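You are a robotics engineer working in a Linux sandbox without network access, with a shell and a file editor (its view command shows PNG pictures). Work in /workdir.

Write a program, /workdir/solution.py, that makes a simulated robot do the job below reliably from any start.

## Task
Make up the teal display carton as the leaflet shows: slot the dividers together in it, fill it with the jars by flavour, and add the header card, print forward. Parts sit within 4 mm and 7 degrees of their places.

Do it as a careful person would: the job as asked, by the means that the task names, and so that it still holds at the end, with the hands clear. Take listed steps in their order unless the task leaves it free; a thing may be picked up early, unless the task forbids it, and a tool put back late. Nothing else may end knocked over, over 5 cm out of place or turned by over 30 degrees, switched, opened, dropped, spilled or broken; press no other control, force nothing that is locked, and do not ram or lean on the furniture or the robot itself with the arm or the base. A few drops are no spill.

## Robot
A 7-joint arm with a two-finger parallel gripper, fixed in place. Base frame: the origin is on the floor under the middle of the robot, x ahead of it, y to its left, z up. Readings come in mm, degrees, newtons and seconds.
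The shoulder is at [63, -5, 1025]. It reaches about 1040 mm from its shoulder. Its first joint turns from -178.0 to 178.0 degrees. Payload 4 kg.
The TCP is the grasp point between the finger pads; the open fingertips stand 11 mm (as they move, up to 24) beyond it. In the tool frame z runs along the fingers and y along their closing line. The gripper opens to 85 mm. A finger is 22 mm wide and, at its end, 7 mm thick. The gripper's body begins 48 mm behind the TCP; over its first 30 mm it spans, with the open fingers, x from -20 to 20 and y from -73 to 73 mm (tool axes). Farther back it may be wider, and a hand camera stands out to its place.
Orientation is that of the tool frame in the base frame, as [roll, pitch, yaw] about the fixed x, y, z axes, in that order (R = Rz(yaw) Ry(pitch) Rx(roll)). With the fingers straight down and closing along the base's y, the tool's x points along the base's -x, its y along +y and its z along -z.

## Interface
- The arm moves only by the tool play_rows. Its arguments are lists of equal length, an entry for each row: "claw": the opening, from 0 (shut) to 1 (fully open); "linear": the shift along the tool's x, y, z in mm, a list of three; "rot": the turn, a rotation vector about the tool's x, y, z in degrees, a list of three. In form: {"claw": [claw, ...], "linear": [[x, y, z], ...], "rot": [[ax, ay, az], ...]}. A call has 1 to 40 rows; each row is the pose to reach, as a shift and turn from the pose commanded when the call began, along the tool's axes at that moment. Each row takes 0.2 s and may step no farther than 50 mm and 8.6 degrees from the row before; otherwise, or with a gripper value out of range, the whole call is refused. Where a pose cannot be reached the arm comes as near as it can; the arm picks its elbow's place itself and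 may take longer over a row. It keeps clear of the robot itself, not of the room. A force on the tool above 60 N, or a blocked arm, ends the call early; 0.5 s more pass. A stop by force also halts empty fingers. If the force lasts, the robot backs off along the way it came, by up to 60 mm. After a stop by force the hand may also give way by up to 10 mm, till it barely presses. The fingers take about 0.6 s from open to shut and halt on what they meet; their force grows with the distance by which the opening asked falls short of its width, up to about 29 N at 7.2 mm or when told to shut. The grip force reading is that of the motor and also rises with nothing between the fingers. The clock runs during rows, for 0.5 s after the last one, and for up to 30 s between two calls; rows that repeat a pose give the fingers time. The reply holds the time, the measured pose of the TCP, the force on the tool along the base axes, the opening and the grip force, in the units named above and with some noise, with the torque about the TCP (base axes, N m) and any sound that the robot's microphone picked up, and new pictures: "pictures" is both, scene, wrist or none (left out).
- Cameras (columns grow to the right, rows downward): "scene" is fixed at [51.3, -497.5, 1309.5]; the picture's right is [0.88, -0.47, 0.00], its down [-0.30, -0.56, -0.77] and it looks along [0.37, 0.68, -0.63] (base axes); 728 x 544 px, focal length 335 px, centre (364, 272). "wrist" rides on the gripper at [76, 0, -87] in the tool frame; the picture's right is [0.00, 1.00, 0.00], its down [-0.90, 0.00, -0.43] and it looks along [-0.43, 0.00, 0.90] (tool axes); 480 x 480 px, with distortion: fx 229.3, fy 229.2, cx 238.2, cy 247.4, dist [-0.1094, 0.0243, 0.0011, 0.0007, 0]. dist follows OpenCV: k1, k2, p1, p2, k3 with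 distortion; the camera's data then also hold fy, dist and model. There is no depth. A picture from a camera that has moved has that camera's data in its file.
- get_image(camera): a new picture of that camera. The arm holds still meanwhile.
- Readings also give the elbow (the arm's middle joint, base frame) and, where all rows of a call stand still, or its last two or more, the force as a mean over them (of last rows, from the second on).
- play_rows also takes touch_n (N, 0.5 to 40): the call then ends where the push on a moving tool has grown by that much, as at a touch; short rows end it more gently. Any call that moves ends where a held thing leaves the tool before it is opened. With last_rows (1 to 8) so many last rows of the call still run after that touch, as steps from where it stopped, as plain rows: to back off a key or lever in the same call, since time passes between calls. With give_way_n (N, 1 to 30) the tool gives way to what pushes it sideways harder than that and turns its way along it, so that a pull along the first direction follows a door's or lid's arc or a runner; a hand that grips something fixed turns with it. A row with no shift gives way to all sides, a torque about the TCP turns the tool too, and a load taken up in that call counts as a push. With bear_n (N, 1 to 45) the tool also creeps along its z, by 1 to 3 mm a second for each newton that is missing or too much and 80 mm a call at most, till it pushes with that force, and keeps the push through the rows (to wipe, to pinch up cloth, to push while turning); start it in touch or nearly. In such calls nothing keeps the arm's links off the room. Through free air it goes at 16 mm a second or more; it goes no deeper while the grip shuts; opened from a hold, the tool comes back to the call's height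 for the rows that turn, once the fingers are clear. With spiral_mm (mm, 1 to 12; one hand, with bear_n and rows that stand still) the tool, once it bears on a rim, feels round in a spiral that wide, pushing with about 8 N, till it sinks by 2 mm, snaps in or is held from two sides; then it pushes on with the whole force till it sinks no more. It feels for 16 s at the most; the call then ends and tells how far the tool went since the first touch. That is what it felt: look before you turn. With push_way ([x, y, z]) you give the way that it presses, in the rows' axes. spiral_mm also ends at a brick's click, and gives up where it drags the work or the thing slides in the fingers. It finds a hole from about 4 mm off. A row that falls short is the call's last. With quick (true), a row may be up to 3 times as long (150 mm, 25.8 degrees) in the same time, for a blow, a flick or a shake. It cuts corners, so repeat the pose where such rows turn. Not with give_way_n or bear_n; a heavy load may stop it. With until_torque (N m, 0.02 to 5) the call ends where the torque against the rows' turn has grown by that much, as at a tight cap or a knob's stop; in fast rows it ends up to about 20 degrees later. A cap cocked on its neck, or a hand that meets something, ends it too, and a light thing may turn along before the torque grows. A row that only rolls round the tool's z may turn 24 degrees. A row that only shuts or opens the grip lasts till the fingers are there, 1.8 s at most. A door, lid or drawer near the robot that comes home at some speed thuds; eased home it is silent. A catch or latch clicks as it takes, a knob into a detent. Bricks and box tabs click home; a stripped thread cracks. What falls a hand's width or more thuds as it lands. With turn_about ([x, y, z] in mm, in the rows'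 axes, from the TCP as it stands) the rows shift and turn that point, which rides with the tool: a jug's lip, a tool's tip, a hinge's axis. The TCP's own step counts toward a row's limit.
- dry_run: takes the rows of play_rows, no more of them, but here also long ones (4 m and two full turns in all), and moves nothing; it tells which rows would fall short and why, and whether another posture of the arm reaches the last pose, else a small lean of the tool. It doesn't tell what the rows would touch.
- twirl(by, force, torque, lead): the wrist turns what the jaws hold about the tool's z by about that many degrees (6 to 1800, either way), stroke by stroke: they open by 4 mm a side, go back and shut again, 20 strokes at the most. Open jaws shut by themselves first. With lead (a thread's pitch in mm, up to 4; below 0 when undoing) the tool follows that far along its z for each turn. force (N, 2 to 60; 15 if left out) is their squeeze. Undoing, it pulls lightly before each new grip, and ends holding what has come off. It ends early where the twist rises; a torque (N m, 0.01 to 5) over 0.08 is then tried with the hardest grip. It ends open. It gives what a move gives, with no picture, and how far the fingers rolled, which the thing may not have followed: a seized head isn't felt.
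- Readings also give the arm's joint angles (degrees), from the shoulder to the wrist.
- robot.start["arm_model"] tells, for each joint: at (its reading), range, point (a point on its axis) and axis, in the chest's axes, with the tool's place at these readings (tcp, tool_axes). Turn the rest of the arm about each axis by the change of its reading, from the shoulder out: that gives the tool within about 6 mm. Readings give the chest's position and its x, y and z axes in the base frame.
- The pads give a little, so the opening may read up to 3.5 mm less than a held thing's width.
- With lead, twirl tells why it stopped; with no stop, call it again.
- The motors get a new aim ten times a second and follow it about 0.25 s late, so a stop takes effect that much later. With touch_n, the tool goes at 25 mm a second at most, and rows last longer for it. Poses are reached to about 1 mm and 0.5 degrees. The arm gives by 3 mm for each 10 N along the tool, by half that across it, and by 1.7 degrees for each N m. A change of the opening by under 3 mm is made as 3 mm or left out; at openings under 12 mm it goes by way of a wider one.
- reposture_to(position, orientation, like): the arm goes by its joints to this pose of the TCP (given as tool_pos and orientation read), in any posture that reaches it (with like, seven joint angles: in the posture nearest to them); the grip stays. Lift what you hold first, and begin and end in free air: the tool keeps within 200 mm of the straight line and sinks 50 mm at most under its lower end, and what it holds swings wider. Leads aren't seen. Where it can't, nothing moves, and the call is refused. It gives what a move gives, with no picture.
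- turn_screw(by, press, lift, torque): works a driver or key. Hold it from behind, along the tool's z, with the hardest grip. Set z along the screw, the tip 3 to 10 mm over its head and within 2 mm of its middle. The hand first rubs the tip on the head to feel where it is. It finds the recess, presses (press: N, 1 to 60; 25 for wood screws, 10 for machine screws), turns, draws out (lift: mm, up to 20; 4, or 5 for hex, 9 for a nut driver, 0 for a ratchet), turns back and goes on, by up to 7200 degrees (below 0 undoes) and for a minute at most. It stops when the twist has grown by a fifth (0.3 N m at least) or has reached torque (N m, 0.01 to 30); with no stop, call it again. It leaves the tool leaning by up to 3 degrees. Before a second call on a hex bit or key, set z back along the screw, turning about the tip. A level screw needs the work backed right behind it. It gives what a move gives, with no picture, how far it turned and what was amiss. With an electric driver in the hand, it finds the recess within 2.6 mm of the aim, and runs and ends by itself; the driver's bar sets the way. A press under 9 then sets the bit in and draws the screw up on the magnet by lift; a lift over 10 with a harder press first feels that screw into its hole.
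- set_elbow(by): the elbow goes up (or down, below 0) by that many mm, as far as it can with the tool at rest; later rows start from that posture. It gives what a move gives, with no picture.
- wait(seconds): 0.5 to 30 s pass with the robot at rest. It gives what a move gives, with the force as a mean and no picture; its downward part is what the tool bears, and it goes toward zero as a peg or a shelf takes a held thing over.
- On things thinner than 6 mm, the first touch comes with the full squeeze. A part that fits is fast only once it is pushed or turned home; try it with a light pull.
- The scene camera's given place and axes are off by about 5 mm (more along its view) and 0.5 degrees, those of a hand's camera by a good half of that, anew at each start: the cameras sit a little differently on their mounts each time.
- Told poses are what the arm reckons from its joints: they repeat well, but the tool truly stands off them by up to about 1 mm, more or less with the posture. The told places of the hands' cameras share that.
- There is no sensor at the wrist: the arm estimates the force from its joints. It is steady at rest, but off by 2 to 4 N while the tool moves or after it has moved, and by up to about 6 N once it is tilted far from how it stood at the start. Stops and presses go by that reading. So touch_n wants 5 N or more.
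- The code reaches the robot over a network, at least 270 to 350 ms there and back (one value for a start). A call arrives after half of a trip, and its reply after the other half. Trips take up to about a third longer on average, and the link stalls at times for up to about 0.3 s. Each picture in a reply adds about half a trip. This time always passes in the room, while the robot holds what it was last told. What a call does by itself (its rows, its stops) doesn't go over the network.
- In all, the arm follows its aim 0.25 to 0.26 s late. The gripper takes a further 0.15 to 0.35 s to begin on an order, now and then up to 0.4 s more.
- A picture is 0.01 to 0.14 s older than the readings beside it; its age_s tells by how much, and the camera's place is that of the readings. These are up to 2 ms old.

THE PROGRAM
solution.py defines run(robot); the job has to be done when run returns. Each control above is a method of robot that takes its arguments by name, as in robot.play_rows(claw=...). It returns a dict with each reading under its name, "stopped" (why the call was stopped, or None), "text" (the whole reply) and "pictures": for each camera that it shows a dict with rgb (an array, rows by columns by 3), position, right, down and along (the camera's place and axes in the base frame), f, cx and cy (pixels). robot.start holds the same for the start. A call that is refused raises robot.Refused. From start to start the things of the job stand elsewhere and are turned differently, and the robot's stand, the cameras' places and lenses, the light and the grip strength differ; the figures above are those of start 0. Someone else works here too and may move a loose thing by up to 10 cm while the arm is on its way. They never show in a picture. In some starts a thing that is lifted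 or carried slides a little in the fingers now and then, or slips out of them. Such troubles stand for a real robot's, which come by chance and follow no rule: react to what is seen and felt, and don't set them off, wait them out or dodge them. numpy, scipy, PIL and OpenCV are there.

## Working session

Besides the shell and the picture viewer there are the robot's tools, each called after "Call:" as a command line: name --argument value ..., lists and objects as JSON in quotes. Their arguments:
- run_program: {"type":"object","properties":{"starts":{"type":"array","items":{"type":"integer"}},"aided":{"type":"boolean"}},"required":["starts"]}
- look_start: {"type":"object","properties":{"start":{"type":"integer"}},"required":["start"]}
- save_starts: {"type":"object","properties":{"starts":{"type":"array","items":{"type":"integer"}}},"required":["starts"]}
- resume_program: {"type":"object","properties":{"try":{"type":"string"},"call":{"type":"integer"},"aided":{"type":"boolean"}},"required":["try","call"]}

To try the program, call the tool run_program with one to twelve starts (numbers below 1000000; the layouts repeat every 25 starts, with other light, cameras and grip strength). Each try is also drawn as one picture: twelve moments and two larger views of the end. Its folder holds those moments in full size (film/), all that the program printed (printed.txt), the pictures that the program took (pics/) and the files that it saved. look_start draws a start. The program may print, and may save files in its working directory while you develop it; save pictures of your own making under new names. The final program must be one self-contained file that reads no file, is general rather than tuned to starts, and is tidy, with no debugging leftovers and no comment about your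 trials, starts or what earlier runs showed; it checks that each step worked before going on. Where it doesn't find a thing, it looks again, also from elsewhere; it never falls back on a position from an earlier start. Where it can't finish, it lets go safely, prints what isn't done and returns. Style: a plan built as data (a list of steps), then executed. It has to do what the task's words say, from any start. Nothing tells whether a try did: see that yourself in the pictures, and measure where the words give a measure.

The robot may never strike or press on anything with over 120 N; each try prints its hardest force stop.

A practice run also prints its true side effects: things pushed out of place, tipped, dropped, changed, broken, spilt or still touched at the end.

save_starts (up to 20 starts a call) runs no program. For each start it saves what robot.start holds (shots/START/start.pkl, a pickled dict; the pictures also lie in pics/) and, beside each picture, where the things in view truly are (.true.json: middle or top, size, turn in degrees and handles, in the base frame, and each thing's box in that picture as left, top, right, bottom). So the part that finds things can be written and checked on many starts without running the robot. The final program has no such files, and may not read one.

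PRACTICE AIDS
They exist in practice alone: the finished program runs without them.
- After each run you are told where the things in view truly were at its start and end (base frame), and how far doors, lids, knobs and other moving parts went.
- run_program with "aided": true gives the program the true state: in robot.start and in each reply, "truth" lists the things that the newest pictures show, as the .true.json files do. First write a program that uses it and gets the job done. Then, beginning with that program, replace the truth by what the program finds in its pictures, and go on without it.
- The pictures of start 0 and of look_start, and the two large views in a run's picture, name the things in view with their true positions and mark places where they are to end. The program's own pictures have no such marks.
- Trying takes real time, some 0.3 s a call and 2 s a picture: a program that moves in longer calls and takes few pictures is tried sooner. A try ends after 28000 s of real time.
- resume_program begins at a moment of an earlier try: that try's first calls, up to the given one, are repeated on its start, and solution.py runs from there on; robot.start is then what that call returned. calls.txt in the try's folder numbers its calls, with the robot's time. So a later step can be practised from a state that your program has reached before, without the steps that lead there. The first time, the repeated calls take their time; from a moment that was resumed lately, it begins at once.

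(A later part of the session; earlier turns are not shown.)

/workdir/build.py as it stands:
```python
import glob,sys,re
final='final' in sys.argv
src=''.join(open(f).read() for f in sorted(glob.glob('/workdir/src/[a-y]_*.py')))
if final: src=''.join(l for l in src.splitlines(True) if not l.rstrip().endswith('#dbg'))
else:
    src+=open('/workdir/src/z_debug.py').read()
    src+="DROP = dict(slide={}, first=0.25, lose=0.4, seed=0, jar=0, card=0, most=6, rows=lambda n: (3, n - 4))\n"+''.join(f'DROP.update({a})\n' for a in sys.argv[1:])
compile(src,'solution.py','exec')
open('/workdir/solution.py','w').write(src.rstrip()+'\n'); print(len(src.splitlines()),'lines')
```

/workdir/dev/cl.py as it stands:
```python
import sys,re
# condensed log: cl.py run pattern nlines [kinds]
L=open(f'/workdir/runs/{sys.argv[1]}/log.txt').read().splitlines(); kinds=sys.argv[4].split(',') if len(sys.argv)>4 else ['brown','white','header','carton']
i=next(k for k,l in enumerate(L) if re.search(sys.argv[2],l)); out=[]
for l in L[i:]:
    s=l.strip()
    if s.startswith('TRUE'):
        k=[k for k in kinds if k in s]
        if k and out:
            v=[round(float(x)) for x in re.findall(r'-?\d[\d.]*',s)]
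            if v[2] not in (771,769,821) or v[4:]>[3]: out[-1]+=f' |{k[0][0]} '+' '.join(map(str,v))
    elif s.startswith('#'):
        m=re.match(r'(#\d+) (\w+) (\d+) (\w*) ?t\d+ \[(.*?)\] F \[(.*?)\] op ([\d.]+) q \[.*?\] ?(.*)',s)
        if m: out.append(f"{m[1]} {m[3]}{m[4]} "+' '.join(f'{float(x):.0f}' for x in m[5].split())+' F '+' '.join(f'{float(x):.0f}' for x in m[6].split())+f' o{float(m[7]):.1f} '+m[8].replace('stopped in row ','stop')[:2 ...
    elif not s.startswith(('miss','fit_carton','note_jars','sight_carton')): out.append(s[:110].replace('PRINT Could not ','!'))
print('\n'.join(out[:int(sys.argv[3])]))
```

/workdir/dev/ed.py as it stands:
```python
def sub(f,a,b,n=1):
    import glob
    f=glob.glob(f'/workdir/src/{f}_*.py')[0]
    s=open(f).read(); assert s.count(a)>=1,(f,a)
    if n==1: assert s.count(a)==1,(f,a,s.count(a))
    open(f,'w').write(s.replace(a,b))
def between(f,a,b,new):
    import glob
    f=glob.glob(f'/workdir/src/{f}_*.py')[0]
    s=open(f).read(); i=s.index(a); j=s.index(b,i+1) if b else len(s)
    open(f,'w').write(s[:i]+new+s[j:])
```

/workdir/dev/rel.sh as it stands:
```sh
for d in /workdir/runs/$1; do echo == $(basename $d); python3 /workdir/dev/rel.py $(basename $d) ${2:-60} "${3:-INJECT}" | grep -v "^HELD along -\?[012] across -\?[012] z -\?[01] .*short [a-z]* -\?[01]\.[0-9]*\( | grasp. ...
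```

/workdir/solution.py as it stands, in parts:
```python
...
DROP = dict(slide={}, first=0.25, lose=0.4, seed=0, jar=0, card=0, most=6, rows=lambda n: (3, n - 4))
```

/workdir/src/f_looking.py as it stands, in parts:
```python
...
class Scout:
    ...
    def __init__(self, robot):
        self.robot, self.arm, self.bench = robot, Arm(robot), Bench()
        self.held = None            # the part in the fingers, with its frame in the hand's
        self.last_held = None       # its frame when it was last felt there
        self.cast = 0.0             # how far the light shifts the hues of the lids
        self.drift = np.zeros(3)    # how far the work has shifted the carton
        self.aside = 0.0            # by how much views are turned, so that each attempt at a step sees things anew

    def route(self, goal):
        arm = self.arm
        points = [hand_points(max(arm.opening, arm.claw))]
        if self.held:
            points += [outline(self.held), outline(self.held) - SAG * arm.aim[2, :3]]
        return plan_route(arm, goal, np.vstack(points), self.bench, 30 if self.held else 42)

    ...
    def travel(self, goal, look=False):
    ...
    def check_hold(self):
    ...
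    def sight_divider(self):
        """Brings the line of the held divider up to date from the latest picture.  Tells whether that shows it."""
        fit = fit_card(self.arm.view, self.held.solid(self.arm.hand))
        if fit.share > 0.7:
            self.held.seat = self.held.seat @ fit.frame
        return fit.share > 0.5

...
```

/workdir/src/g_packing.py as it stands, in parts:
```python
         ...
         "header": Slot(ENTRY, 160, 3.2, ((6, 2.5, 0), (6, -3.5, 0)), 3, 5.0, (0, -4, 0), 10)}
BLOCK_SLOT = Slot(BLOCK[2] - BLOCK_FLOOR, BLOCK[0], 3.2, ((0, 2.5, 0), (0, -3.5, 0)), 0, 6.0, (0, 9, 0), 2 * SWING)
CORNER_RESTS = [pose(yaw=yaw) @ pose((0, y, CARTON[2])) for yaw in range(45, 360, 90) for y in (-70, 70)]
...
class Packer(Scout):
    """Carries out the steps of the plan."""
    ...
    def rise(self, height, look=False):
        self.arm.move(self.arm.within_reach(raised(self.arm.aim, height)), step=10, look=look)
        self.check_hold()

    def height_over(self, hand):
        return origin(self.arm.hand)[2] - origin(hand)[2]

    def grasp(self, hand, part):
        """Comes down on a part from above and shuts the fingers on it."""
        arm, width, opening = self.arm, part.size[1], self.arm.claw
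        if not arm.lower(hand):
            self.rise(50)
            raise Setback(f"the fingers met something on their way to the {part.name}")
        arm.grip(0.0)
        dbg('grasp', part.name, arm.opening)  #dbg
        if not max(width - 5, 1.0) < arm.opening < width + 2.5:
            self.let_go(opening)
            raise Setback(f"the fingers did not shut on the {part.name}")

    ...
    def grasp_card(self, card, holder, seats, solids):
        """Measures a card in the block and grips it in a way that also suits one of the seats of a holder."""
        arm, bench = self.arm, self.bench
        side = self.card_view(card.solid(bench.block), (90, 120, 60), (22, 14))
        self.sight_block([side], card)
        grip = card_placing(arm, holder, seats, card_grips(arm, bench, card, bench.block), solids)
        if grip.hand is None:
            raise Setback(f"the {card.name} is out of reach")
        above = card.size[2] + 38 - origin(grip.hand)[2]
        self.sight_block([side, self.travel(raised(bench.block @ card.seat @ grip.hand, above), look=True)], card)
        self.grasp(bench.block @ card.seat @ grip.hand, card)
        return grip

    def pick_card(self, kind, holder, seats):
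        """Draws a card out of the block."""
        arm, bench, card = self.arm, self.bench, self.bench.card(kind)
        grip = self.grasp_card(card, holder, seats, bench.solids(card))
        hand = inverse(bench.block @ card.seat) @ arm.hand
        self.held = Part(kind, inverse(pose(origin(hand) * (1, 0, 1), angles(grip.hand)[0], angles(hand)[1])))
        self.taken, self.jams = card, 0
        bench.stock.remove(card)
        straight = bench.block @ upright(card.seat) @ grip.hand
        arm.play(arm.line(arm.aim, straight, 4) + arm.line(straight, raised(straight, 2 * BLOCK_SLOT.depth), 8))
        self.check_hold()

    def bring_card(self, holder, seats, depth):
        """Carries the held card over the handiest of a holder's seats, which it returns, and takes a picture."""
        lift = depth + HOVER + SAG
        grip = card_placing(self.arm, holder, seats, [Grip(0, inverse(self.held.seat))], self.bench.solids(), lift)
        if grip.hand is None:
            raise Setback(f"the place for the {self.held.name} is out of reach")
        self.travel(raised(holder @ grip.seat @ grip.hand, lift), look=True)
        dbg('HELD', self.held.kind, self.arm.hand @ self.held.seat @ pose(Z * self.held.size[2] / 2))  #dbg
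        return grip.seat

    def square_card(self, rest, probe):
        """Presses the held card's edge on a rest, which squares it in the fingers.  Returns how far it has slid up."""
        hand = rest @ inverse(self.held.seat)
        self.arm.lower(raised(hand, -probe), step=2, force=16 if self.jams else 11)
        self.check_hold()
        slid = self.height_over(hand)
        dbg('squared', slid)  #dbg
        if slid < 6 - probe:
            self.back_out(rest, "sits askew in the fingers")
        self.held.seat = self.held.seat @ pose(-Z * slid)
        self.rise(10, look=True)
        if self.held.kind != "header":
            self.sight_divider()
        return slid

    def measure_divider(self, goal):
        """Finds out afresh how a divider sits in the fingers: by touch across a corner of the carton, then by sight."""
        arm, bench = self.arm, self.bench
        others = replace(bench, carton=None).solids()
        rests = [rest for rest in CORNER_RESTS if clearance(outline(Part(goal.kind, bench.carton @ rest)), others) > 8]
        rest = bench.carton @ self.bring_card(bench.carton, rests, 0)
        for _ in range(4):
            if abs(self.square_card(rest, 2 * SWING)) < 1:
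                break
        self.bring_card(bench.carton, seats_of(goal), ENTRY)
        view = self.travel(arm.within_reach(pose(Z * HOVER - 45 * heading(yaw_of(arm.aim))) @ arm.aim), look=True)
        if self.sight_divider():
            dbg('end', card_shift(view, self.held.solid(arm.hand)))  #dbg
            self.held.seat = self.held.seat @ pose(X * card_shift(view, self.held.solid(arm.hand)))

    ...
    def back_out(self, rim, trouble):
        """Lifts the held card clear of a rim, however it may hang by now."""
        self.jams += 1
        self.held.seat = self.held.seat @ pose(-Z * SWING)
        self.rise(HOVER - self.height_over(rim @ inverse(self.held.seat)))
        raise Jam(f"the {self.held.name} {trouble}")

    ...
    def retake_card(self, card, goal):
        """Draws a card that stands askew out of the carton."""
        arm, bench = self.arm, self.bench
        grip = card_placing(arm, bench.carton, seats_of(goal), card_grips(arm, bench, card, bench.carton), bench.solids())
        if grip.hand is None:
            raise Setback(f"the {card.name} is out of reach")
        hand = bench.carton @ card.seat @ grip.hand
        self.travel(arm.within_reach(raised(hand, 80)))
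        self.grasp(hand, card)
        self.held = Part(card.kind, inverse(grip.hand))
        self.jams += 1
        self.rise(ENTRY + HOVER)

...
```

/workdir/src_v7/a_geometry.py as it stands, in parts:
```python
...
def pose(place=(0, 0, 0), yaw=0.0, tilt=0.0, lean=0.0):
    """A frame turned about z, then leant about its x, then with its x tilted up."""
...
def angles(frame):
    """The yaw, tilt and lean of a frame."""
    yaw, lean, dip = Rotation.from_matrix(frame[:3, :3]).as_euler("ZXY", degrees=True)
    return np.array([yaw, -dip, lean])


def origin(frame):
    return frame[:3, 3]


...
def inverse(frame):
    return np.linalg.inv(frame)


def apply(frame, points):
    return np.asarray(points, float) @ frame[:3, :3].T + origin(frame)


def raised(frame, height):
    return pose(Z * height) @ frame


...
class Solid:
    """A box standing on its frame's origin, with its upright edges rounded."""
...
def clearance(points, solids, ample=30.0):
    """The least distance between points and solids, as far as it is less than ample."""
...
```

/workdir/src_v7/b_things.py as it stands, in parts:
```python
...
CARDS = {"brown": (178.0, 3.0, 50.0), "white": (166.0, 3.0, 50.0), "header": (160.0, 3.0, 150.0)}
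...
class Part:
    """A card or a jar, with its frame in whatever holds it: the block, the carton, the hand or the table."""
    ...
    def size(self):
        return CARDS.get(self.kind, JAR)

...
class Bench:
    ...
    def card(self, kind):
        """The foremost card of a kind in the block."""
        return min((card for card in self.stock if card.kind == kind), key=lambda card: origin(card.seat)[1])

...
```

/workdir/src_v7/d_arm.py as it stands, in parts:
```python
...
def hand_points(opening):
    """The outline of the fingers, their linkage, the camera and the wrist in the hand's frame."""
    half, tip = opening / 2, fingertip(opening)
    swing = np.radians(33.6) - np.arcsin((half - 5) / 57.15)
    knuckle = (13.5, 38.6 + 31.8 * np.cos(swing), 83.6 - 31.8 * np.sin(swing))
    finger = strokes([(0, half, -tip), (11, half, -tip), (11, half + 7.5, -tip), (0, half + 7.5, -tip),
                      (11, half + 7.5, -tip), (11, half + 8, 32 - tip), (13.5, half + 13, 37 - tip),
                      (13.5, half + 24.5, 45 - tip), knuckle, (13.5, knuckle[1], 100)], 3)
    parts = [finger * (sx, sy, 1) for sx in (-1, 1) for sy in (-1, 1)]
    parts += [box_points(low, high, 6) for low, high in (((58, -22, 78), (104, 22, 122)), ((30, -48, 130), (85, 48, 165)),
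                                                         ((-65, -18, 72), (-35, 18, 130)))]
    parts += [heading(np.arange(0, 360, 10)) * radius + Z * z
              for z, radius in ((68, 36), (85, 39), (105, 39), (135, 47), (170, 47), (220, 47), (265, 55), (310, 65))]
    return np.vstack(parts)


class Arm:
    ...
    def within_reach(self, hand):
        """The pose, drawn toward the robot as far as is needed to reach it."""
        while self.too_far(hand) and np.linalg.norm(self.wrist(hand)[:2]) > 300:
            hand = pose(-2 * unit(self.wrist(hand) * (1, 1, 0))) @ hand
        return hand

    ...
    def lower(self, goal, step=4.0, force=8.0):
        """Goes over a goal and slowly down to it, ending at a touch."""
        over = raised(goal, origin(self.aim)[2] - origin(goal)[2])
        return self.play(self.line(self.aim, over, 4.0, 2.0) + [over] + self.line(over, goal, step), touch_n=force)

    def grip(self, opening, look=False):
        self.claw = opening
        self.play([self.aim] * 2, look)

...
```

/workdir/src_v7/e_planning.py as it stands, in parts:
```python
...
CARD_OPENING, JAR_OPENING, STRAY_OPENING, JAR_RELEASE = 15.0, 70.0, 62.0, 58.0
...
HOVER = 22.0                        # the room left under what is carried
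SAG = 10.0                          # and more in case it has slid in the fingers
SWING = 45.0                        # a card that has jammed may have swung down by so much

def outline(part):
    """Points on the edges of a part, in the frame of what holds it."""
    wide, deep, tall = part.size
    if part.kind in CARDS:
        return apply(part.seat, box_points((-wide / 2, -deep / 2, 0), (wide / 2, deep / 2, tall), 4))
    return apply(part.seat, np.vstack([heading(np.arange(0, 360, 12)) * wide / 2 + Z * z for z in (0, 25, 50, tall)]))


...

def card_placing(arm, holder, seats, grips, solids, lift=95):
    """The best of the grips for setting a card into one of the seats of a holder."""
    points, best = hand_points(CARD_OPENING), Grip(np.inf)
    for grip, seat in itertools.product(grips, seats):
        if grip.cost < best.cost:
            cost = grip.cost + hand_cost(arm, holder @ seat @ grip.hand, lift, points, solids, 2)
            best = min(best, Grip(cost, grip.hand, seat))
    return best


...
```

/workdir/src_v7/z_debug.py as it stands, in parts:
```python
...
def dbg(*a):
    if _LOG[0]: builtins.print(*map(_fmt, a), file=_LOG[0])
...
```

```bash
cd /workdir && python3 dev/cl.py 043_start702 "along -0.12" 11; echo; python3 dev/cl.py 043_start705 "===== slot in the right white" 30 white; echo; grep -B4 -A3 "did not get where" runs/043_start701/log.txt | cut -c1-220; echo; grep -v "miss\|fit_carton" runs/043_start707/log.txt | grep -B14 "jar short 46" | cut -c1-200
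```

```text
along -0.12
#27 40T 579 -263 839 F -0 -1 -1 o2.9  |c 561 -245 767 -131 0 |b 579 -262 817 -131 3
#28 40T 579 -263 838 F 0 -1 -0 o2.9  |b 580 -262 816 -131 2
#29 40T 580 -262 839 F -1 -1 2 o2.9  |c 561 -244 767 -131 0
#30 40T 579 -262 838 F -0 -1 3 o2.9  |b 579 -261 816 -131 2
#31 21T 580 -262 835 F -1 -1 6 o2.9  |b 580 -262 813 -131 4
fed 7.30
slot_in short brown 43.70
#32 4P 580 -261 846 F 0 -1 -2 o3.2  |b 580 -261 824 -131 3
wedged 1.00 0.39 9.44
#33 7 580 -260 909 F -0 -2 -2 o3.2  |b 580 -260 887 -131 3

===== slot in the right white divider
#92 7P 386 469 931 F 0 0 2 o14.8 
sight_block <435.9 495.1 739.4|-58.9 -0.0 0.0> moved <3.3 -0.1 0.0|0.1 -0.0 0.0> [0.9 0.07] [0.15 0.12] [-0.06
#93 23P 471 516 832 F -1 1 2 o14.8 
sight_block <436.1 495.0 739.4|-58.9 -0.0 0.0> moved <0.2 0.0 0.0|-0.0 -0.0 0.0> [0.82 0.04] [0.15 0.12] [-0.0
!slot in the right white divider: the white card is not where it was
#94 9 452 492 1069 F 1 0 1 o14.8 
#95 0 310 313 1089 F -0 -0 2 o14.8 
#96 9P 492 200 1089 F 1 -0 3 o0.0 
note_carton <614.9 325.6 739.4|-43.0 -0.0 0.0> 0.92
#97 10P 334 387 1089 F -1 0 1 o0.0 
#98 10P 387 131 1089 F -1 2 2 o0.0 
note_block <433.6 494.9 739.4|-59.4 -0.0 0.0> 0 0.72 0.70
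#99 11P 440 383 963 F 1 0 2 o14.8 
sight_block <435.3 495.6 739.4|-59.0 -0.0 0.0> moved <0.2 1.8 0.0|0.4 -0.0 0.0> [0.94 0.96] [0.16 0.12] [-0.08
#100 15P 470 516 834 F -0 1 2 o14.8 
sight_block <435.0 496.5 739.4|-59.1 -0.0 0.0> moved <-1.0 0.1 0.0|-0.1 -0.0 0.0> [0.84 0.86] [0.3 -1.29] [-0.
#101 13T 470 518 792 F 0 0 2 o14.8 
#102 2 470 518 793 F 0 0 3 o2.9 
grasp white card 2.90
#103 5 470 518 825 F 0 0 1 o2.9  |w 472 516 803 -59 0
#104 21P 633 303 873 F 2 0 2 o2.9  |w 631 302 851 -133 0
HELD white <632.9 303.2 850.4|-133.1 -0.3 0.2>
#105 26T 633 316 841 F 0 2 3 o2.9 stop26 |w 632 315 819 -133 0
squared -0.10
#106 3P 633 316 850 F 1 1 3 o2.9  |w 632 314 828 -133 0
fit_card 0.18 0.12 [16] [32]
#107 21TP 629 299 839 F 0 1 2 o2.9  |w 628 299 818 -133 4
fed 0.30
along 2.37

  #84 play_ 5  t384 [744.2 70.3 931.8] F [0.7 -0.6 -0.3] op 14.80 q [5 48 -0 57 -2 62 10]  
      miss [-1.43 0.14 -3.36] [0 0.08 -0]
  #85 play_ 13 P t388 [663.9 157.3 954.4] F [-0.6 -0.4 -0.9] op 14.80 q [62 50 53 80 6 48 -76]  
      miss [-3.48 -0.44 -2.25] [-0.15 -0.19 0.05]
PRINT Could not set the header aside to make room for the hand: the hand did not get where it should
  #86 play_ 5  t390 [663.9 156.6 1070.6] F [1 0.1 -0.8] op 14.80 q [61 43 54 70 8 62 -70]  
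      miss [0.71 -0.49 0.01] [0.1 0 -0]
  #87 repos 0  t394 [447 100.3 1089.9] F [0.7 0.6 1] op 14.80 q [13 12 -2 85 0 83 -0]  

  #128 play_ 11 P t576 [650.9 -121 911.4] F [0.8 -0.7 -1.1] op 58.90 q [-19 39 -11 79 8 51 -2]  
lid_shift guava [0.71 -0.03 0] 0.92 0.76 120+0
===== put the orange jar in the middle row
  #129 play_ 17 P t581 [578 323 871.2] F [0 0.4 0.1] op 70.70 q [21 43 -19 80 19 48 -16]  
lid_shift orange [-1.27 0.07 0] 0.92 0.87 37+0
  #130 play_ 18 T t586 [589.3 330.6 819.2] F [1.7 0.8 1] op 70.70 q [23 49 -17 79 20 43 -17]  
  #131 play_ 2  t588 [589.3 330.3 819.3] F [1.6 0.8 0.9] op 49.80 q [23 49 -17 79 20 43 -17]  
grasp orange jar 49.80
  #132 play_ 31 P t595 [766.9 -63.2 928] F [0.5 -1.2 -1.4] op 49.80 q [-0 57 3 37 7 79 -52]  
      TRUE orange trial jar (768.0, -66.0, 891.0) 43.00 0
HELD orange <767.9 -64.5 891.2|-82.5 0.0 -0.0>
sight_carton <710.6 -68.8 740.3|179.6 -0.0 0.0> moved <-0.8 0.1 0.0|0.0 -0.0 0.0> 0.89
  #133 play_ 29 T t600 [766.9 -63.8 869.7] F [-0.5 1.1 0.8] op 49.80 q [-0 59 3 43 7 70 -53] stopped in row 19: the force on the tool changed by as much as was ask 
      TRUE orange trial jar (768.0, -67.0, 832.0) 43.00 0
jar short 46.57
```

```bash
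cd /workdir && rm -rf src_v8 && cp -r src src_v8 && cat src/z_debug.py && cd dev && cat > e2.py <<'EOF'
from ed import *
sub('d','''((-65, -18, 72), (-35, 18, 130)))]''','''((-65, -18, 72), (-35, 18, 130)), ((-20, -9, 48), (20, 9, 68)))]''')
sub('e','''SWING = 45.0                        # a card that has jammed may have swung down by so much''',
'''SWING = 55.0                        # or still more in case it has swung round in a jam''')
sub('e','''def card_placing(arm''','''def deepened(kind, hand):
    """A hand's frame on a card.  On the tall header it is taken down as far as the hand's body allows."""
    points = hand_points(0)
    room = clearance(apply(hand, points[points[:, 2] >= 48]), [Solid(pose(), CARDS[kind])])
    return raised(hand, min(8 - room, 0)) if kind == "header" else hand


def card_placing(arm''')
sub('f','''        self.last_held = None       # its frame when it was last felt there
''','''        self.last_held = None       # its frame when it was last felt there
        self.sag = SAG              # how much lower than that it may hang
''')
sub('f','outline(self.held) - SAG * arm.aim[2, :3]]','outline(self.held) - self.sag * arm.aim[2, :3]]')
sub('g','(0, 9, 0), 2 * SWING)','(0, 9, 0), 25)')
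sub('g','''        arm.grip(0.0)
        dbg('grasp', part.name''','''        arm.grip(0.0)
        self.sag = SAG
        dbg('grasp', part.name''')
sub('g','''        above = card.size[2] + 38 - origin(grip.hand)[2]
''','''        grip.hand = deepened(card.kind, grip.hand)
        above = card.size[2] + 38 - origin(grip.hand)[2]
''')
sub('g','''    def pick_card(self''','''    def hold_card(self, kind, hand):
        """Notes the hand's frame in that of the held card.  The deeper the grip, the farther the card can slide."""
        self.held, self.sag = Part(kind, inverse(hand)), max(SAG, CARDS[kind][2] - origin(hand)[2])

    def pick_card(self''')
sub('g','''        self.held = Part(kind, inverse(pose(origin(hand) * (1, 0, 1), angles(grip.hand)[0], angles(hand)[1])))
''','''        self.hold_card(kind, pose(origin(hand) * (1, 0, 1), angles(grip.hand)[0], angles(hand)[1]))
''')
sub('g','lift = depth + HOVER + SAG','lift = depth + HOVER + self.sag')
between('g','    def square_card(self','    def measure_divider(','''    def square_card(self, rest, probe):
        """Presses the held card's edge on a rest until it is square in the fingers, and grips it anew if it has slid."""
        arm, hand, slid = self.arm, rest @ inverse(self.held.seat), 0.0
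        for _ in range(5):
            arm.lower(raised(hand, -probe), step=2, force=16 if self.jams else 11)
            self.check_hold()
            settled, slid = abs(self.height_over(hand) - slid) < 1.5, self.height_over(hand)
            dbg('squared', slid)  #dbg
            if slid < 6 - probe:
                self.back_out(rest, "sits askew in the fingers")
            if settled and slid > 7:
                arm.grip(CARD_OPENING)
                arm.lower(hand)
                arm.grip(0.0)
                settled, slid = False, self.height_over(hand)
            self.rise(10, look=True)
            if settled:
                break
        self.hold_card(self.held.kind, raised(inverse(self.held.seat), slid))
        if self.held.kind != "header":
            self.sight_divider()

''')
sub('g','''        rest = bench.carton @ self.bring_card(bench.carton, rests, 0)
        for _ in range(4):
            if abs(self.square_card(rest, 2 * SWING)) < 1:
                break
''','''        self.square_card(bench.carton @ self.bring_card(bench.carton, rests, 0), 25)
''')
sub('g','''        self.jams += 1
        self.held.seat = self.held.seat @ pose(-Z * SWING)
        self.rise(HOVER - self.height_over(rim @ inverse(self.held.seat)))
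''','''        self.jams, self.sag = self.jams + 1, SWING
        self.rise(SWING + HOVER / 2 - self.height_over(rim @ inverse(self.held.seat)))
''')
sub('g','''        hand = bench.carton @ card.seat @ grip.hand
        self.travel(arm.within_reach(raised(hand, 80)))
        self.grasp(hand, card)
        self.held = Part(card.kind, inverse(grip.hand))
        self.jams += 1
''','''        hand = bench.carton @ card.seat @ grip.hand
        self.travel(arm.within_reach(raised(hand, 80)))
        self.grasp(hand, card)
        self.hold_card(card.kind, grip.hand)
        self.jams += 1
''')
EOF
python3 e2.py; cd ..; python3 build.py
```

```text
import pickle, time, traceback, builtins
np.set_printoptions(suppress=True, precision=2, linewidth=250)
_LOG = [None]
def _fmt(x):
    if isinstance(x, np.ndarray) and x.shape == (4, 4):
        return '<' + ' '.join(f'{v:.1f}' for v in origin(x)) + '|' + ' '.join(f'{v:.1f}' for v in angles(x)) + '>'
    if isinstance(x, np.ndarray) and x.ndim == 1:
        return '[' + ' '.join(f'{v:.2f}'.rstrip('0').rstrip('.') for v in x) + ']'
    if isinstance(x, (float, np.floating)):
        return f'{x:.2f}'
    return str(x)
def dbg(*a):
    if _LOG[0]: builtins.print(*map(_fmt, a), file=_LOG[0])
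def print(*a, **k):
    dbg('PRINT', *a); builtins.print(*a, **k)
class Recorder:
    def __init__(s, robot):
        s._r = robot; s.start = robot.start; s.Refused = robot.Refused; s.n = 0; s.seen = {}; s.last = robot.start; s.drops = 0; s.rng = np.random.default_rng(int(time.time() * 1000) + int(robot.start['tool_pos'][0] * 1000) % 9973)
        s.replay = type(robot).__name__ == 'Replay'
        if not s.replay:
            _LOG[0] = open('log.txt', 'w', buffering=1)
            s.f = open('replies.pkl', 'wb'); s.save('start', {}, robot.start)
        s.truth(robot.start)
    def save(s, name, kw, r):
        if s.replay: return
        r = dict(r)
        r['pictures'] = {c: dict(p, rgb=cv2.imencode('.png', np.asarray(p['rgb']))[1]) for c, p in (r.get('pictures') or {}).items()}
        pickle.dump((name, kw, r), s.f); s.f.flush()
    def truth(s, r):
        t = r.get('truth') or []
        if isinstance(t, dict): t = t.get('things', [])
        for x in t:
            key = (x['name'], tuple(x.get('centre', ())), x.get('yaw'), x.get('tilt'))
            if key not in s.seen and any(w in x['name'] for w in ('jar', 'strip', 'header', 'carton')):
                s.seen[key] = 1; dbg('      TRUE', *key)
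    def inject(s, kw):
        n = len(kw['claw']); op = s.last['opening']
        p = DROP['jar'] if 45 < op < 53 else DROP['card'] if 1 < op < 5 else 0
        if kw['claw'][0] == 0 and 'touch_n' not in kw and n > 10 and s.drops < DROP['most'] and s.rng.random() < p:
            k = int(s.rng.integers(*DROP['rows'](n))); m = min(n, k + 7); s.drops += 1
            dbg('INJECT', k, n)
            r = dict(s._r.play_rows(claw=[0] * k + [(op + 14) / 85] * (m - k), linear=kw['linear'][:m], rot=kw['rot'][:m], pictures='wrist'))
            r['stopped'] = 'the held thing left the tool'
            return r
        return s._r.play_rows(**kw)
    def __getattr__(s, name):
        f = getattr(s._r, name)
        def call(**kw):
            r = s.inject(kw) if name == 'play_rows' and not s.replay else f(**kw)
            s.last = r if 'opening' in r else s.last; s.n += 1; s.save(name, kw, r)
            if 'tool_pos' in r:
                dbg(f'  #{s.n}', name[:5], len(kw.get('claw', ())), 'T' * ('touch_n' in kw) + 'P' * bool(r.get('pictures')), f"t{r['time']:.0f}", np.array(r['tool_pos']), 'F', np.array(r['wrist_force']), 'op', r['opening'],
                    'q', np.round(r['joint angles']), (r['stopped'] or '')[:70], r.get('sound') or '')
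            else:
                dbg(f'  #{s.n}', name, 'P')
            s.truth(r)
            return r
        return call

_feed = Packer.feed
def _feed_slipping(self, seat, slot, frames, unloaded, look=False):
    if not hasattr(self, 'plans'):
        self.plans, self.rng = {}, np.random.default_rng(DROP['seed'] + int(self.arm.correction[0, 3] * 1e4) % 9973)
    key = (self.taken.kind, len(self.bench.contents))
    plan = self.plans.setdefault(key, (self.rng.random() < DROP['slide'].get(key[0], 0), self.rng.random() < DROP['first']))
    if plan[0] and plan[1] == look:
        self.plans[key] = (False, False)
        k = int(len(frames) * (self.rng.uniform(0.3, 0.99) if look else self.rng.uniform(0, 0.5)))
        lose = self.rng.random() < DROP['lose']
        _feed(self, seat, slot, frames[:k + 1], unloaded)
        dbg('INJECT', key, 'first' if look else 'second', k, len(frames), 'lose' * lose)
        self.arm.grip(12.0)
        if lose: self.arm.move(raised(self.arm.aim, 25), step=8)
        self.arm.grip(0.0, look=True); self.check_hold()
        frames = frames[k:]
    return _feed(self, seat, slot, frames, unloaded, look)
Packer.feed = _feed_slipping
2070 lines
```

```bash
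cd /workdir && cat >> src/z_debug.py <<'EOF'

_pick, _deepened, _trick = Packer.pick_card, deepened, {}
def deepened(kind, hand):
    hand = _deepened(kind, hand)
    dbg('grip', kind, hand)
    if _trick.get('rng') is not None:
        rng = _trick['rng']; overlap = CARDS[kind][2] - apply(hand, -24 * Z)[2]
        s, t = rng.uniform(0.45, 0.92) * overlap, rng.uniform(-7, 7) * (rng.random() < 0.6)
        _trick['hand'] = hand; dbg('INJECT shallow', kind, s, t)
        return raised(hand @ pose(-20 * Z) @ pose(tilt=t) @ pose(20 * Z), s)
    return hand
def _pick_shallow(self, kind, holder, seats):
    if not hasattr(self, 'rng2'): self.rng2 = np.random.default_rng(DROP['seed'] + int(self.arm.correction[0, 3] * 1e4) % 9973)
    _trick.clear()
    if self.rng2.random() < DROP.get('shallow', {}).get(kind, 0): _trick['rng'] = self.rng2
    try: _pick(self, kind, holder, seats)
    finally: _trick.pop('rng', None)
    if 'hand' in _trick: self.hold_card(kind, _trick['hand'])
Packer.pick_card = _pick_shallow
EOF
python3 build.py "shallow=dict(brown=0.7,white=0.6,header=0.6),seed=1"
```

```text
2090 lines
```

Call:
run_program --starts '[700,701,708,709,707,712]' --aided true

```text
start 700: the program ran to its end; ended at 841 s after 197 calls; force stops 0; side effects: none; picture: runs/044_start700/film.png
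truly, at the start (base frame, mm): display carton middle [611.0, -192.0, 767.0], turned -135.0 degrees; brown divider strip middle [736.0, -29.0, 771.0], turned -136.0 degrees; white divider strip middle [793.0, -88.0, 771.0], turned -136.0 degrees; brown divider strip middle [765.0, -58.0, 771.0], turned -136.0 degrees; white divider strip middle [821.0, -118.0, 771.0], turned -136.0 degrees; header card middle [848.0, -146.0, 821.0], turned -136.0 degrees; orange trial jar middle [736.0, 63.0, 782.0], turned -147.0 degrees; orange trial jar middle [502.0, -54.0, 782.0], turned -55.0 degrees; orange trial jar middle [488.0, -331.0, 782.0], turned -27.0 degrees; lemon trial jar middle [567.0, -6.0, 782.0], turned -37.0 degrees; lemon trial jar middle [448.0, -249.0, 782.0], turned -74.0 degrees; lemon trial jar middle [577.0, -376.0, 782.0], turned -14.0 degrees; guava trial jar middle [649.0, 27.0, 782.0], turned -29.0 degrees; guava trial jar middle [454.0, -118.0, 782.0], turned 138.0 degrees; guava trial jar middle [331.0, -239.0, 782.0], turned -50.0 degrees
truly, at the end (base frame, mm): display carton middle [604.0, -186.0, 767.0], turned -135.0 degrees; brown divider strip middle [622.0, -204.0, 769.0], turned -135.0 degrees; white divider strip middle [622.0, -164.0, 769.0], turned 135.0 degrees; brown divider strip middle [581.0, -164.0, 769.0], turned -135.0 degrees; white divider strip middle [581.0, -205.0, 769.0], turned 136.0 degrees; header card middle [665.0, -248.0, 819.0], turned -135.0 degrees; orange trial jar middle [642.0, -142.0, 786.0], turned -171.0 degrees; orange trial jar middle [601.0, -103.0, 786.0], turned -1.0 degrees; orange trial jar middle [682.0, -183.0, 786.0], turned -1.0 degrees; lemon trial jar middle [601.0, -183.0, 786.0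], turned -7.0 degrees; lemon trial jar middle [563.0, -144.0, 786.0], turned 6.0 degrees; lemon trial jar middle [643.0, -223.0, 786.0], turned 34.0 degrees; guava trial jar middle [601.0, -264.0, 786.0], turned -21.0 degrees; guava trial jar middle [562.0, -224.0, 786.0], turned -141.0 degrees; guava trial jar middle [522.0, -184.0, 786.0], turned 70.0 degrees; drink mix display leaflet middle [823.0, -412.0, 873.0], turned -140.0 degrees
The display is made up.

start 701: the program ran to its end; ended at 862 s after 216 calls; force stops 0; side effects: none; picture: runs/044_start701/film.png
truly, at the start (base frame, mm): display carton middle [620.0, -198.0, 767.0], turned -144.0 degrees; brown divider strip middle [749.0, 72.0, 771.0], turned -166.0 degrees; white divider strip middle [768.0, -7.0, 771.0], turned -166.0 degrees; brown divider strip middle [759.0, 33.0, 771.0], turned -166.0 degrees; white divider strip middle [778.0, -47.0, 771.0], turned -166.0 degrees; header card middle [788.0, -85.0, 821.0], turned -166.0 degrees; orange trial jar middle [716.0, 178.0, 782.0], turned -51.0 degrees; orange trial jar middle [476.0, -43.0, 782.0], turned -47.0 degrees; orange trial jar middle [486.0, -304.0, 782.0], turned -25.0 degrees; lemon trial jar middle [520.0, 44.0, 782.0], turned 25.0 degrees; lemon trial jar middle [371.0, -237.0, 782.0], turned -71.0 degrees; lemon trial jar middle [576.0, -389.0, 782.0], turned -28.0 degrees; guava trial jar middle [577.0, 92.0, 782.0], turned -43.0 degrees; guava trial jar middle [397.0, -148.0, 782.0], turned -55.0 degrees; guava trial jar middle [301.0, -180.0, 782.0], turned 164.0 degrees
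truly, at the end (base frame, mm): display carton middle [610.0, -202.0, 767.0], turned -144.0 degrees; brown divider strip middle [624.0, -223.0, 769.0], turned -144.0 degrees; white divider strip middle [631.0, -183.0, 769.0], turned 126.0 degrees; brown divider strip middle [591.0, -177.0, 769.0], turned -144.0 degrees; white divider strip middle [584.0, -217.0, 769.0], turned 126.0 degrees; header card middle [660.0, -272.0, 819.0], turned -144.0 degrees; orange trial jar middle [685.0, -212.0, 786.0], turned -88.0 degrees; orange trial jar middle [620.0, -120.0, 786.0], turned 6.0 degrees; orange trial jar middle [654.0, -166.0, 786.0], turned 18.0 degrees; lemon trial jar middle [606.0, -200.0, 786.0], turned 56.0 degrees; lemon trial jar middle [574.0, -153.0, 786.0], turned -110.0 degrees; lemon trial jar middle [641.0, -246.0, 786.0], turned 10.0 degrees; guava trial jar middle [594.0, -280.0, 786.0], turned -75.0 degrees; guava trial jar middle [560.0, -233.0, 786.0], turned -113.0 degrees; guava trial jar middle [527.0, -186.0, 786.0], turned 105.0 degrees; drink mix display leaflet middle [786.0, -400.0, 873.0], turned -139.0 degrees
The display is made up.

start 708: the program ran to its end; ended at 927 s after 239 calls; force stops 0; side effects: none; picture: runs/044_start708/film.png
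truly, at the start (base frame, mm): display carton middle [446.0, 536.0, 767.0], turned -33.0 degrees; brown divider strip middle [204.0, 643.0, 771.0], turned -56.0 degrees; white divider strip middle [272.0, 688.0, 771.0], turned -56.0 degrees; brown divider strip middle [238.0, 665.0, 771.0], turned -56.0 degrees; white divider strip middle [306.0, 711.0, 771.0], turned -56.0 degrees; header card middle [339.0, 732.0, 821.0], turned -56.0 degrees; orange trial jar middle [69.0, 676.0, 782.0], turned -24.0 degrees; orange trial jar middle [290.0, 380.0, 782.0], turned 30.0 degrees; orange trial jar middle [565.0, 356.0, 782.0], turned 45.0 degrees; lemon trial jar middle [222.0, 432.0, 782.0], turned 43.0 degrees; lemon trial jar middle [483.0, 311.0, 782.0], turned 13.0 degrees; lemon trial jar middle [621.0, 444.0, 782.0], turned -5.0 degrees; guava trial jar middle [162.0, 562.0, 782.0], turned 25.0 degrees; guava trial jar middle [385.0, 291.0, 782.0], turned 51.0 degrees; guava trial jar middle [440.0, 210.0, 782.0], turned 157.0 degrees
truly, at the end (base frame, mm): display carton middle [442.0, 532.0, 767.0], turned -33.0 degrees; brown divider strip middle [456.0, 553.0, 769.0], turned 147.0 degrees; white divider strip middle [417.0, 543.0, 769.0], turned -123.0 degrees; brown divider strip middle [425.0, 504.0, 769.0], turned 147.0 degrees; white divider strip middle [464.0, 513.0, 769.0], turned -123.0 degrees; header card middle [489.0, 603.0, 819.0], turned -33.0 degrees; orange trial jar middle [423.0, 607.0, 786.0], turned -56.0 degrees; orange trial jar middle [362.0, 509.0, 786.0], turned -22.0 degrees; orange trial jar middle [393.0, 559.0, 786.0], turned 63.0 degrees; lemon trial jar middle [409.0, 480.0, 786.0], turned 125.0 degrees; lemon trial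 jar middle [442.0, 530.0, 786.0], turned 58.0 degrees; lemon trial jar middle [473.0, 576.0, 786.0], turned -40.0 degrees; guava trial jar middle [519.0, 546.0, 786.0], turned -50.0 degrees; guava trial jar middle [489.0, 497.0, 786.0], turned 53.0 degrees; guava trial jar middle [458.0, 447.0, 786.0], turned -70.0 degrees; drink mix display leaflet middle [618.0, 718.0, 873.0], turned -49.0 degrees
The display is made up.

start 709: the program ran to its end; ended at 875 s after 210 calls; force stops 0; side effects: none; picture: runs/044_start709/film.png
truly, at the start (base frame, mm): display carton middle [614.0, -152.0, 767.0], turned -138.0 degrees; brown divider strip middle [692.0, 67.0, 771.0], turned -119.0 degrees; white divider strip middle [764.0, 28.0, 771.0], turned -119.0 degrees; brown divider strip middle [728.0, 47.0, 771.0], turned -119.0 degrees; white divider strip middle [800.0, 8.0, 771.0], turned -119.0 degrees; header card middle [834.0, -11.0, 821.0], turned -119.0 degrees; orange trial jar middle [692.0, 183.0, 782.0], turned -4.0 degrees; orange trial jar middle [454.0, -30.0, 782.0], turned 35.0 degrees; orange trial jar middle [493.0, -309.0, 782.0], turned 42.0 degrees; lemon trial jar middle [551.0, -5.0, 782.0], turned -29.0 degrees; lemon trial jar middle [391.0, -238.0, 782.0], turned 145.0 degrees; lemon trial jar middle [661.0, -325.0, 782.0], turned -137.0 degrees; guava trial jar middle [586.0, 70.0, 782.0], turned -36.0 degrees; guava trial jar middle [370.0, -123.0, 782.0], turned 20.0 degrees; guava trial jar middle [314.0, -196.0, 782.0], turned 155.0 degrees
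truly, at the end (base frame, mm): display carton middle [612.0, -151.0, 767.0], turned -139.0 degrees; brown divider strip middle [629.0, -170.0, 769.0], turned -139.0 degrees; white divider strip middle [632.0, -130.0, 769.0], turned 130.0 degrees; brown divider strip middle [592.0, -127.0, 769.0], turned -139.0 degrees; white divider strip middle [589.0, -167.0, 769.0], turned 131.0 degrees; header card middle [668.0, -217.0, 819.0], turned -139.0 degrees; orange trial jar middle [690.0, -153.0, 786.0], turned -37.0 degrees; orange trial jar middle [615.0, -67.0, 786.0], turned -38.0 degrees; orange trial jar middle [654.0, -110.0, 786.0], turned 79.0 degrees; lemon trial jar middle [610.0, -148.0, 786.0], turned 7.0 degrees; lemon trial jar middle [573.0, -105.0, 786.0], turned -120.0 degrees; lemon trial jar middle [647.0, -190.0, 786.0], turned -104.0 degrees; guava trial jar middle [604.0, -228.0, 786.0], turned -53.0 degrees; guava trial jar middle [566.0, -185.0, 786.0], turned -44.0 degrees; guava trial jar middle [530.0, -142.0, 786.0], turned 100.0 degrees; drink mix display leaflet middle [863.0, -335.0, 873.0], turned -135.0 degrees
The display is made up.

start 707: the program ran to its end; ended at 981 s after 240 calls; force stops 0; side effects: none; picture: runs/044_start707/film.png
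truly, at the start (base frame, mm): display carton middle [716.0, -69.0, 767.0], turned 179.0 degrees; brown divider strip middle [618.0, 153.0, 771.0], turned -91.0 degrees; white divider strip middle [700.0, 152.0, 771.0], turned -91.0 degrees; brown divider strip middle [659.0, 152.0, 771.0], turned -91.0 degrees; white divider strip middle [741.0, 151.0, 771.0], turned -91.0 degrees; header card middle [781.0, 150.0, 821.0], turned -91.0 degrees; orange trial jar middle [592.0, 331.0, 782.0], turned 126.0 degrees; orange trial jar middle [505.0, -43.0, 782.0], turned 93.0 degrees; orange trial jar middle [630.0, -210.0, 782.0], turned 15.0 degrees; lemon trial jar middle [507.0, 45.0, 782.0], turned -23.0 degrees; lemon trial jar middle [527.0, -240.0, 782.0], turned 102.0 degrees; lemon trial jar middle [760.0, -222.0, 782.0], turned 10.0 degrees; guava trial jar middle [549.0, 161.0, 782.0], turned 13.0 degrees; guava trial jar middle [452.0, -116.0, 782.0], turned 105.0 degrees; guava trial jar middle [444.0, -208.0, 782.0], turned 176.0 degrees; wing nut middle [560.0, 470.0, 749.0], turned -70.0 degrees
truly, at the end (base frame, mm): display carton middle [704.0, -72.0, 767.0], turned -180.0 degrees; brown divider strip middle [704.0, -97.0, 769.0], turned -180.0 degrees; white divider strip middle [732.0, -68.0, 769.0], turned 91.0 degrees; brown divider strip middle [703.0, -40.0, 769.0], turned -180.0 degrees; white divider strip middle [675.0, -69.0, 769.0], turned 90.0 degrees; header card middle [705.0, -158.0, 819.0], turned 180.0 degrees; orange trial jar middle [762.0, -124.0, 786.0], turned 89.0 degrees; orange trial jar middle [761.0, -11.0, 786.0], turned 100.0 degrees; orange trial jar middle [762.0, -68.0, 786.0], turned -7.0 degrees; lemon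 trial jar middle [704.0, -11.0, 786.0], turned -22.0 degrees; lemon trial jar middle [705.0, -125.0, 786.0], turned 105.0 degrees; lemon trial jar middle [704.0, -68.0, 786.0], turned -14.0 degrees; guava trial jar middle [646.0, -125.0, 786.0], turned 8.0 degrees; guava trial jar middle [645.0, -10.0, 786.0], turned 140.0 degrees; guava trial jar middle [648.0, -67.0, 786.0], turned -149.0 degrees; slotted block middle [689.0, 151.0, 751.0], turned -103.0 degrees
Could not slot in the front brown divider: the brown card sits askew in the fingers
Could not put the lemon jar in the middle row: the lemon jar is not where it was
The display is made up.

start 712: the program ran to its end; ended at 994 s after 251 calls; force stops 0; side effects: none; picture: runs/044_start712/film.png
truly, at the start (base frame, mm): display carton middle [607.0, -102.0, 767.0], turned -47.0 degrees; brown divider strip middle [715.0, 89.0, 771.0], turned -109.0 degrees; white divider strip middle [793.0, 63.0, 771.0], turned -109.0 degrees; brown divider strip middle [754.0, 76.0, 771.0], turned -109.0 degrees; white divider strip middle [832.0, 49.0, 771.0], turned -109.0 degrees; header card middle [869.0, 37.0, 821.0], turned -109.0 degrees; orange trial jar middle [695.0, 257.0, 782.0], turned 149.0 degrees; orange trial jar middle [498.0, 6.0, 782.0], turned -50.0 degrees; orange trial jar middle [507.0, -217.0, 782.0], turned 179.0 degrees; lemon trial jar middle [549.0, 65.0, 782.0], turned -52.0 degrees; lemon trial jar middle [416.0, -163.0, 782.0], turned -60.0 degrees; lemon trial jar middle [565.0, -387.0, 782.0], turned 155.0 degrees; guava trial jar middle [592.0, 133.0, 782.0], turned -62.0 degrees; guava trial jar middle [438.0, -58.0, 782.0], turned -83.0 degrees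; guava trial jar middle [355.0, -108.0, 782.0], turned 76.0 degrees
truly, at the end (base frame, mm): display carton middle [599.0, -102.0, 767.0], turned -47.0 degrees; brown divider strip middle [618.0, -86.0, 769.0], turned 133.0 degrees; white divider strip middle [578.0, -84.0, 769.0], turned -137.0 degrees; brown divider strip middle [576.0, -125.0, 769.0], turned 133.0 degrees; white divider strip middle [617.0, -126.0, 769.0], turned -137.0 degrees; header card middle [663.0, -44.0, 819.0], turned -47.0 degrees; orange trial jar middle [598.0, -25.0, 786.0], turned 127.0 degrees; orange trial jar middle [516.0, -103.0, 786.0], turned -82.0 degrees; orange trial jar middle [558.0, -64.0, 786.0], turned -100.0 degrees; lemon trial jar middle [597.0, -106.0, 786.0], turned -24.0 degrees; lemon trial jar middle [553.0, -145.0, 786.0], turned 27.0 degrees; lemon trial jar middle [638.0, -66.0, 786.0], turned -175.0 degrees; guava trial jar middle [677.0, -109.0, 786.0], turned -82.0 degrees; guava trial jar middle [635.0, -149.0, 786.0], turned -146.0 degrees; guava trial jar middle [595.0, -186.0, 786.0], turned -176.0 degrees; drink mix display leaflet middle [849.0, -254.0, 873.0], turned -137.0 degrees
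Could not slot in the front brown divider: the brown card did not go in
The display is made up.
```

```bash
cd /workdir; for f in runs/044_*/log.txt; do echo $f; grep -E "^grip header|^INJECT|^squared|^PRINT|^slot_in|^along" $f | sed 's/INJECT shallow/\nI/; s/squared//; s/slot_in short [a-z]*/ =>/; s/^grip header/\nG/' | tr '\n' '~' | sed 's/~~/\n/g; s/~/ /g' | cut -c1-170; echo; done
```

```text
runs/044_start700/log.txt
 0.10 along 0.31  => -0.00
I brown 16.27 -0.00  15.20  15.40  -1.20 along -0.61  => 0.10  -0.00 along -0.07  => 0.10
G <8.0 -0.0 135.7|180.0 42.0 0.0>  -0.05 along 0.05  => 0.40  -0.20 along -0.47  => 0.20
G <2.9 -0.0 117.6|180.0 14.0 0.0>  -0.40 along -2.30  => 0.40 PRINT The display is made up. 

runs/044_start701/log.txt
 I brown 16.37 1.44  15.92  15.82  -0.88 along 0.79  => -0.10
I brown 14.00 1.68  13.51  13.31  -0.29 along -0.23  => 0.10
I white 22.02 -0.00  21.31  20.91  -0.29 along -1.72  => -0.20
G <2.9 -0.0 117.6|180.0 14.0 0.0>  -0.06 along -0.11  => 0.00
I white 18.29 3.46  18.01  17.81  -0.99 along -1.85  => -0.20
G <1.5 -0.0 117.9|180.0 7.0 0.0>  0.10 along -2.59  => 0.20 PRINT The display is made up. 

runs/044_start707/log.txt
 I brown 20.46 -0.00  20.47  20.67  -0.73 along -0.08  => -0.10
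I brown 12.54 -4.97  -3.13  -4.43 PRINT Could not slot in the front brown divider: the brown card sits askew in the fingers  9.37  9.77  -0.53  -0.90 along -1.24  => 0.70
G <5.6 -0.0 125.0|180.0 28.0 0.0>
I header 25.79 -5.50  28.16  26.66  25.86  -0.04 along 0.05  => -0.10  -0.00 along -2.18  => -0.10 PRINT Could not put the lemon jar in the middle row: the lemon jar is n
G <1.5 -0.0 117.9|180.0 7.0 0.0>
I header 33.00 -0.15  33.36  33.26  -0.44 along -0.83  => 0.60 PRINT The display is made up. 

runs/044_start708/log.txt
 I brown 20.61 -0.00  20.59  20.49  -0.71 along -0.98  => 0.10
I brown 23.40 0.00  22.39  22.49  -0.31 along -0.08  => 0.30
I white 18.87 -0.00  18.48  18.28  -0.82 along -0.91  => -0.00
G <8.0 -0.0 135.7|180.0 42.0 0.0>
I header 16.95 -5.70  21.08  20.38  -0.22 along 0.05  => 0.50  0.20 along 0.27  => 0.10
G <1.5 -0.0 117.9|180.0 7.0 0.0>
I header 44.17 -0.00  43.48  43.58  -0.92 along -2.48  => 0.10 PRINT The display is made up. 

runs/044_start709/log.txt
 -0.30 along 0.81  => 0.10  -0.30 along -0.43  => 0.10  -0.51 along -1.28  => -0.00
G <8.0 -0.0 135.7|180.0 42.0 0.0>
I header 18.02 0.00  16.96  17.06  -0.74 along -0.04  => 0.00
I white 15.47 2.98  14.72  14.92  -0.48 along -0.08  => 0.10
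G <1.5 -0.0 117.9|180.0 7.0 0.0>
I header 36.49 0.03  36.15  36.45  -2.25 along -2.26  => 0.80 PRINT The display is made up. 

runs/044_start712/log.txt
 I brown 17.07 0.00  17.32  17.32  -1.18 along 0.97  => 0.20
I brown 12.23 0.00  11.31  11.41  -0.39 along 4.72  => 48.90 PRINT Could not slot in the front brown divider: the brown card did not go in  -0.10  0.10 along 0.13  => -0.
I white 19.87 0.00  19.80  19.80  -0.30 along 1.23  => -0.00
G <5.6 -0.0 125.0|180.0 28.0 0.0>
I header 39.36 -0.36  37.51  37.71  0.21 along -0.02  => 0.10  19.00  18.90  -0.20 along -1.52  => -0.00
G <1.5 0.0 117.9|-0.0 -7.0 0.0>
I header 28.97 -0.00  28.30  28.10  -1.30 along -2.41  => 0.20 PRINT The display is made up. 
```

```bash
cd /workdir && python3 build.py
```

```text
2089 lines
```

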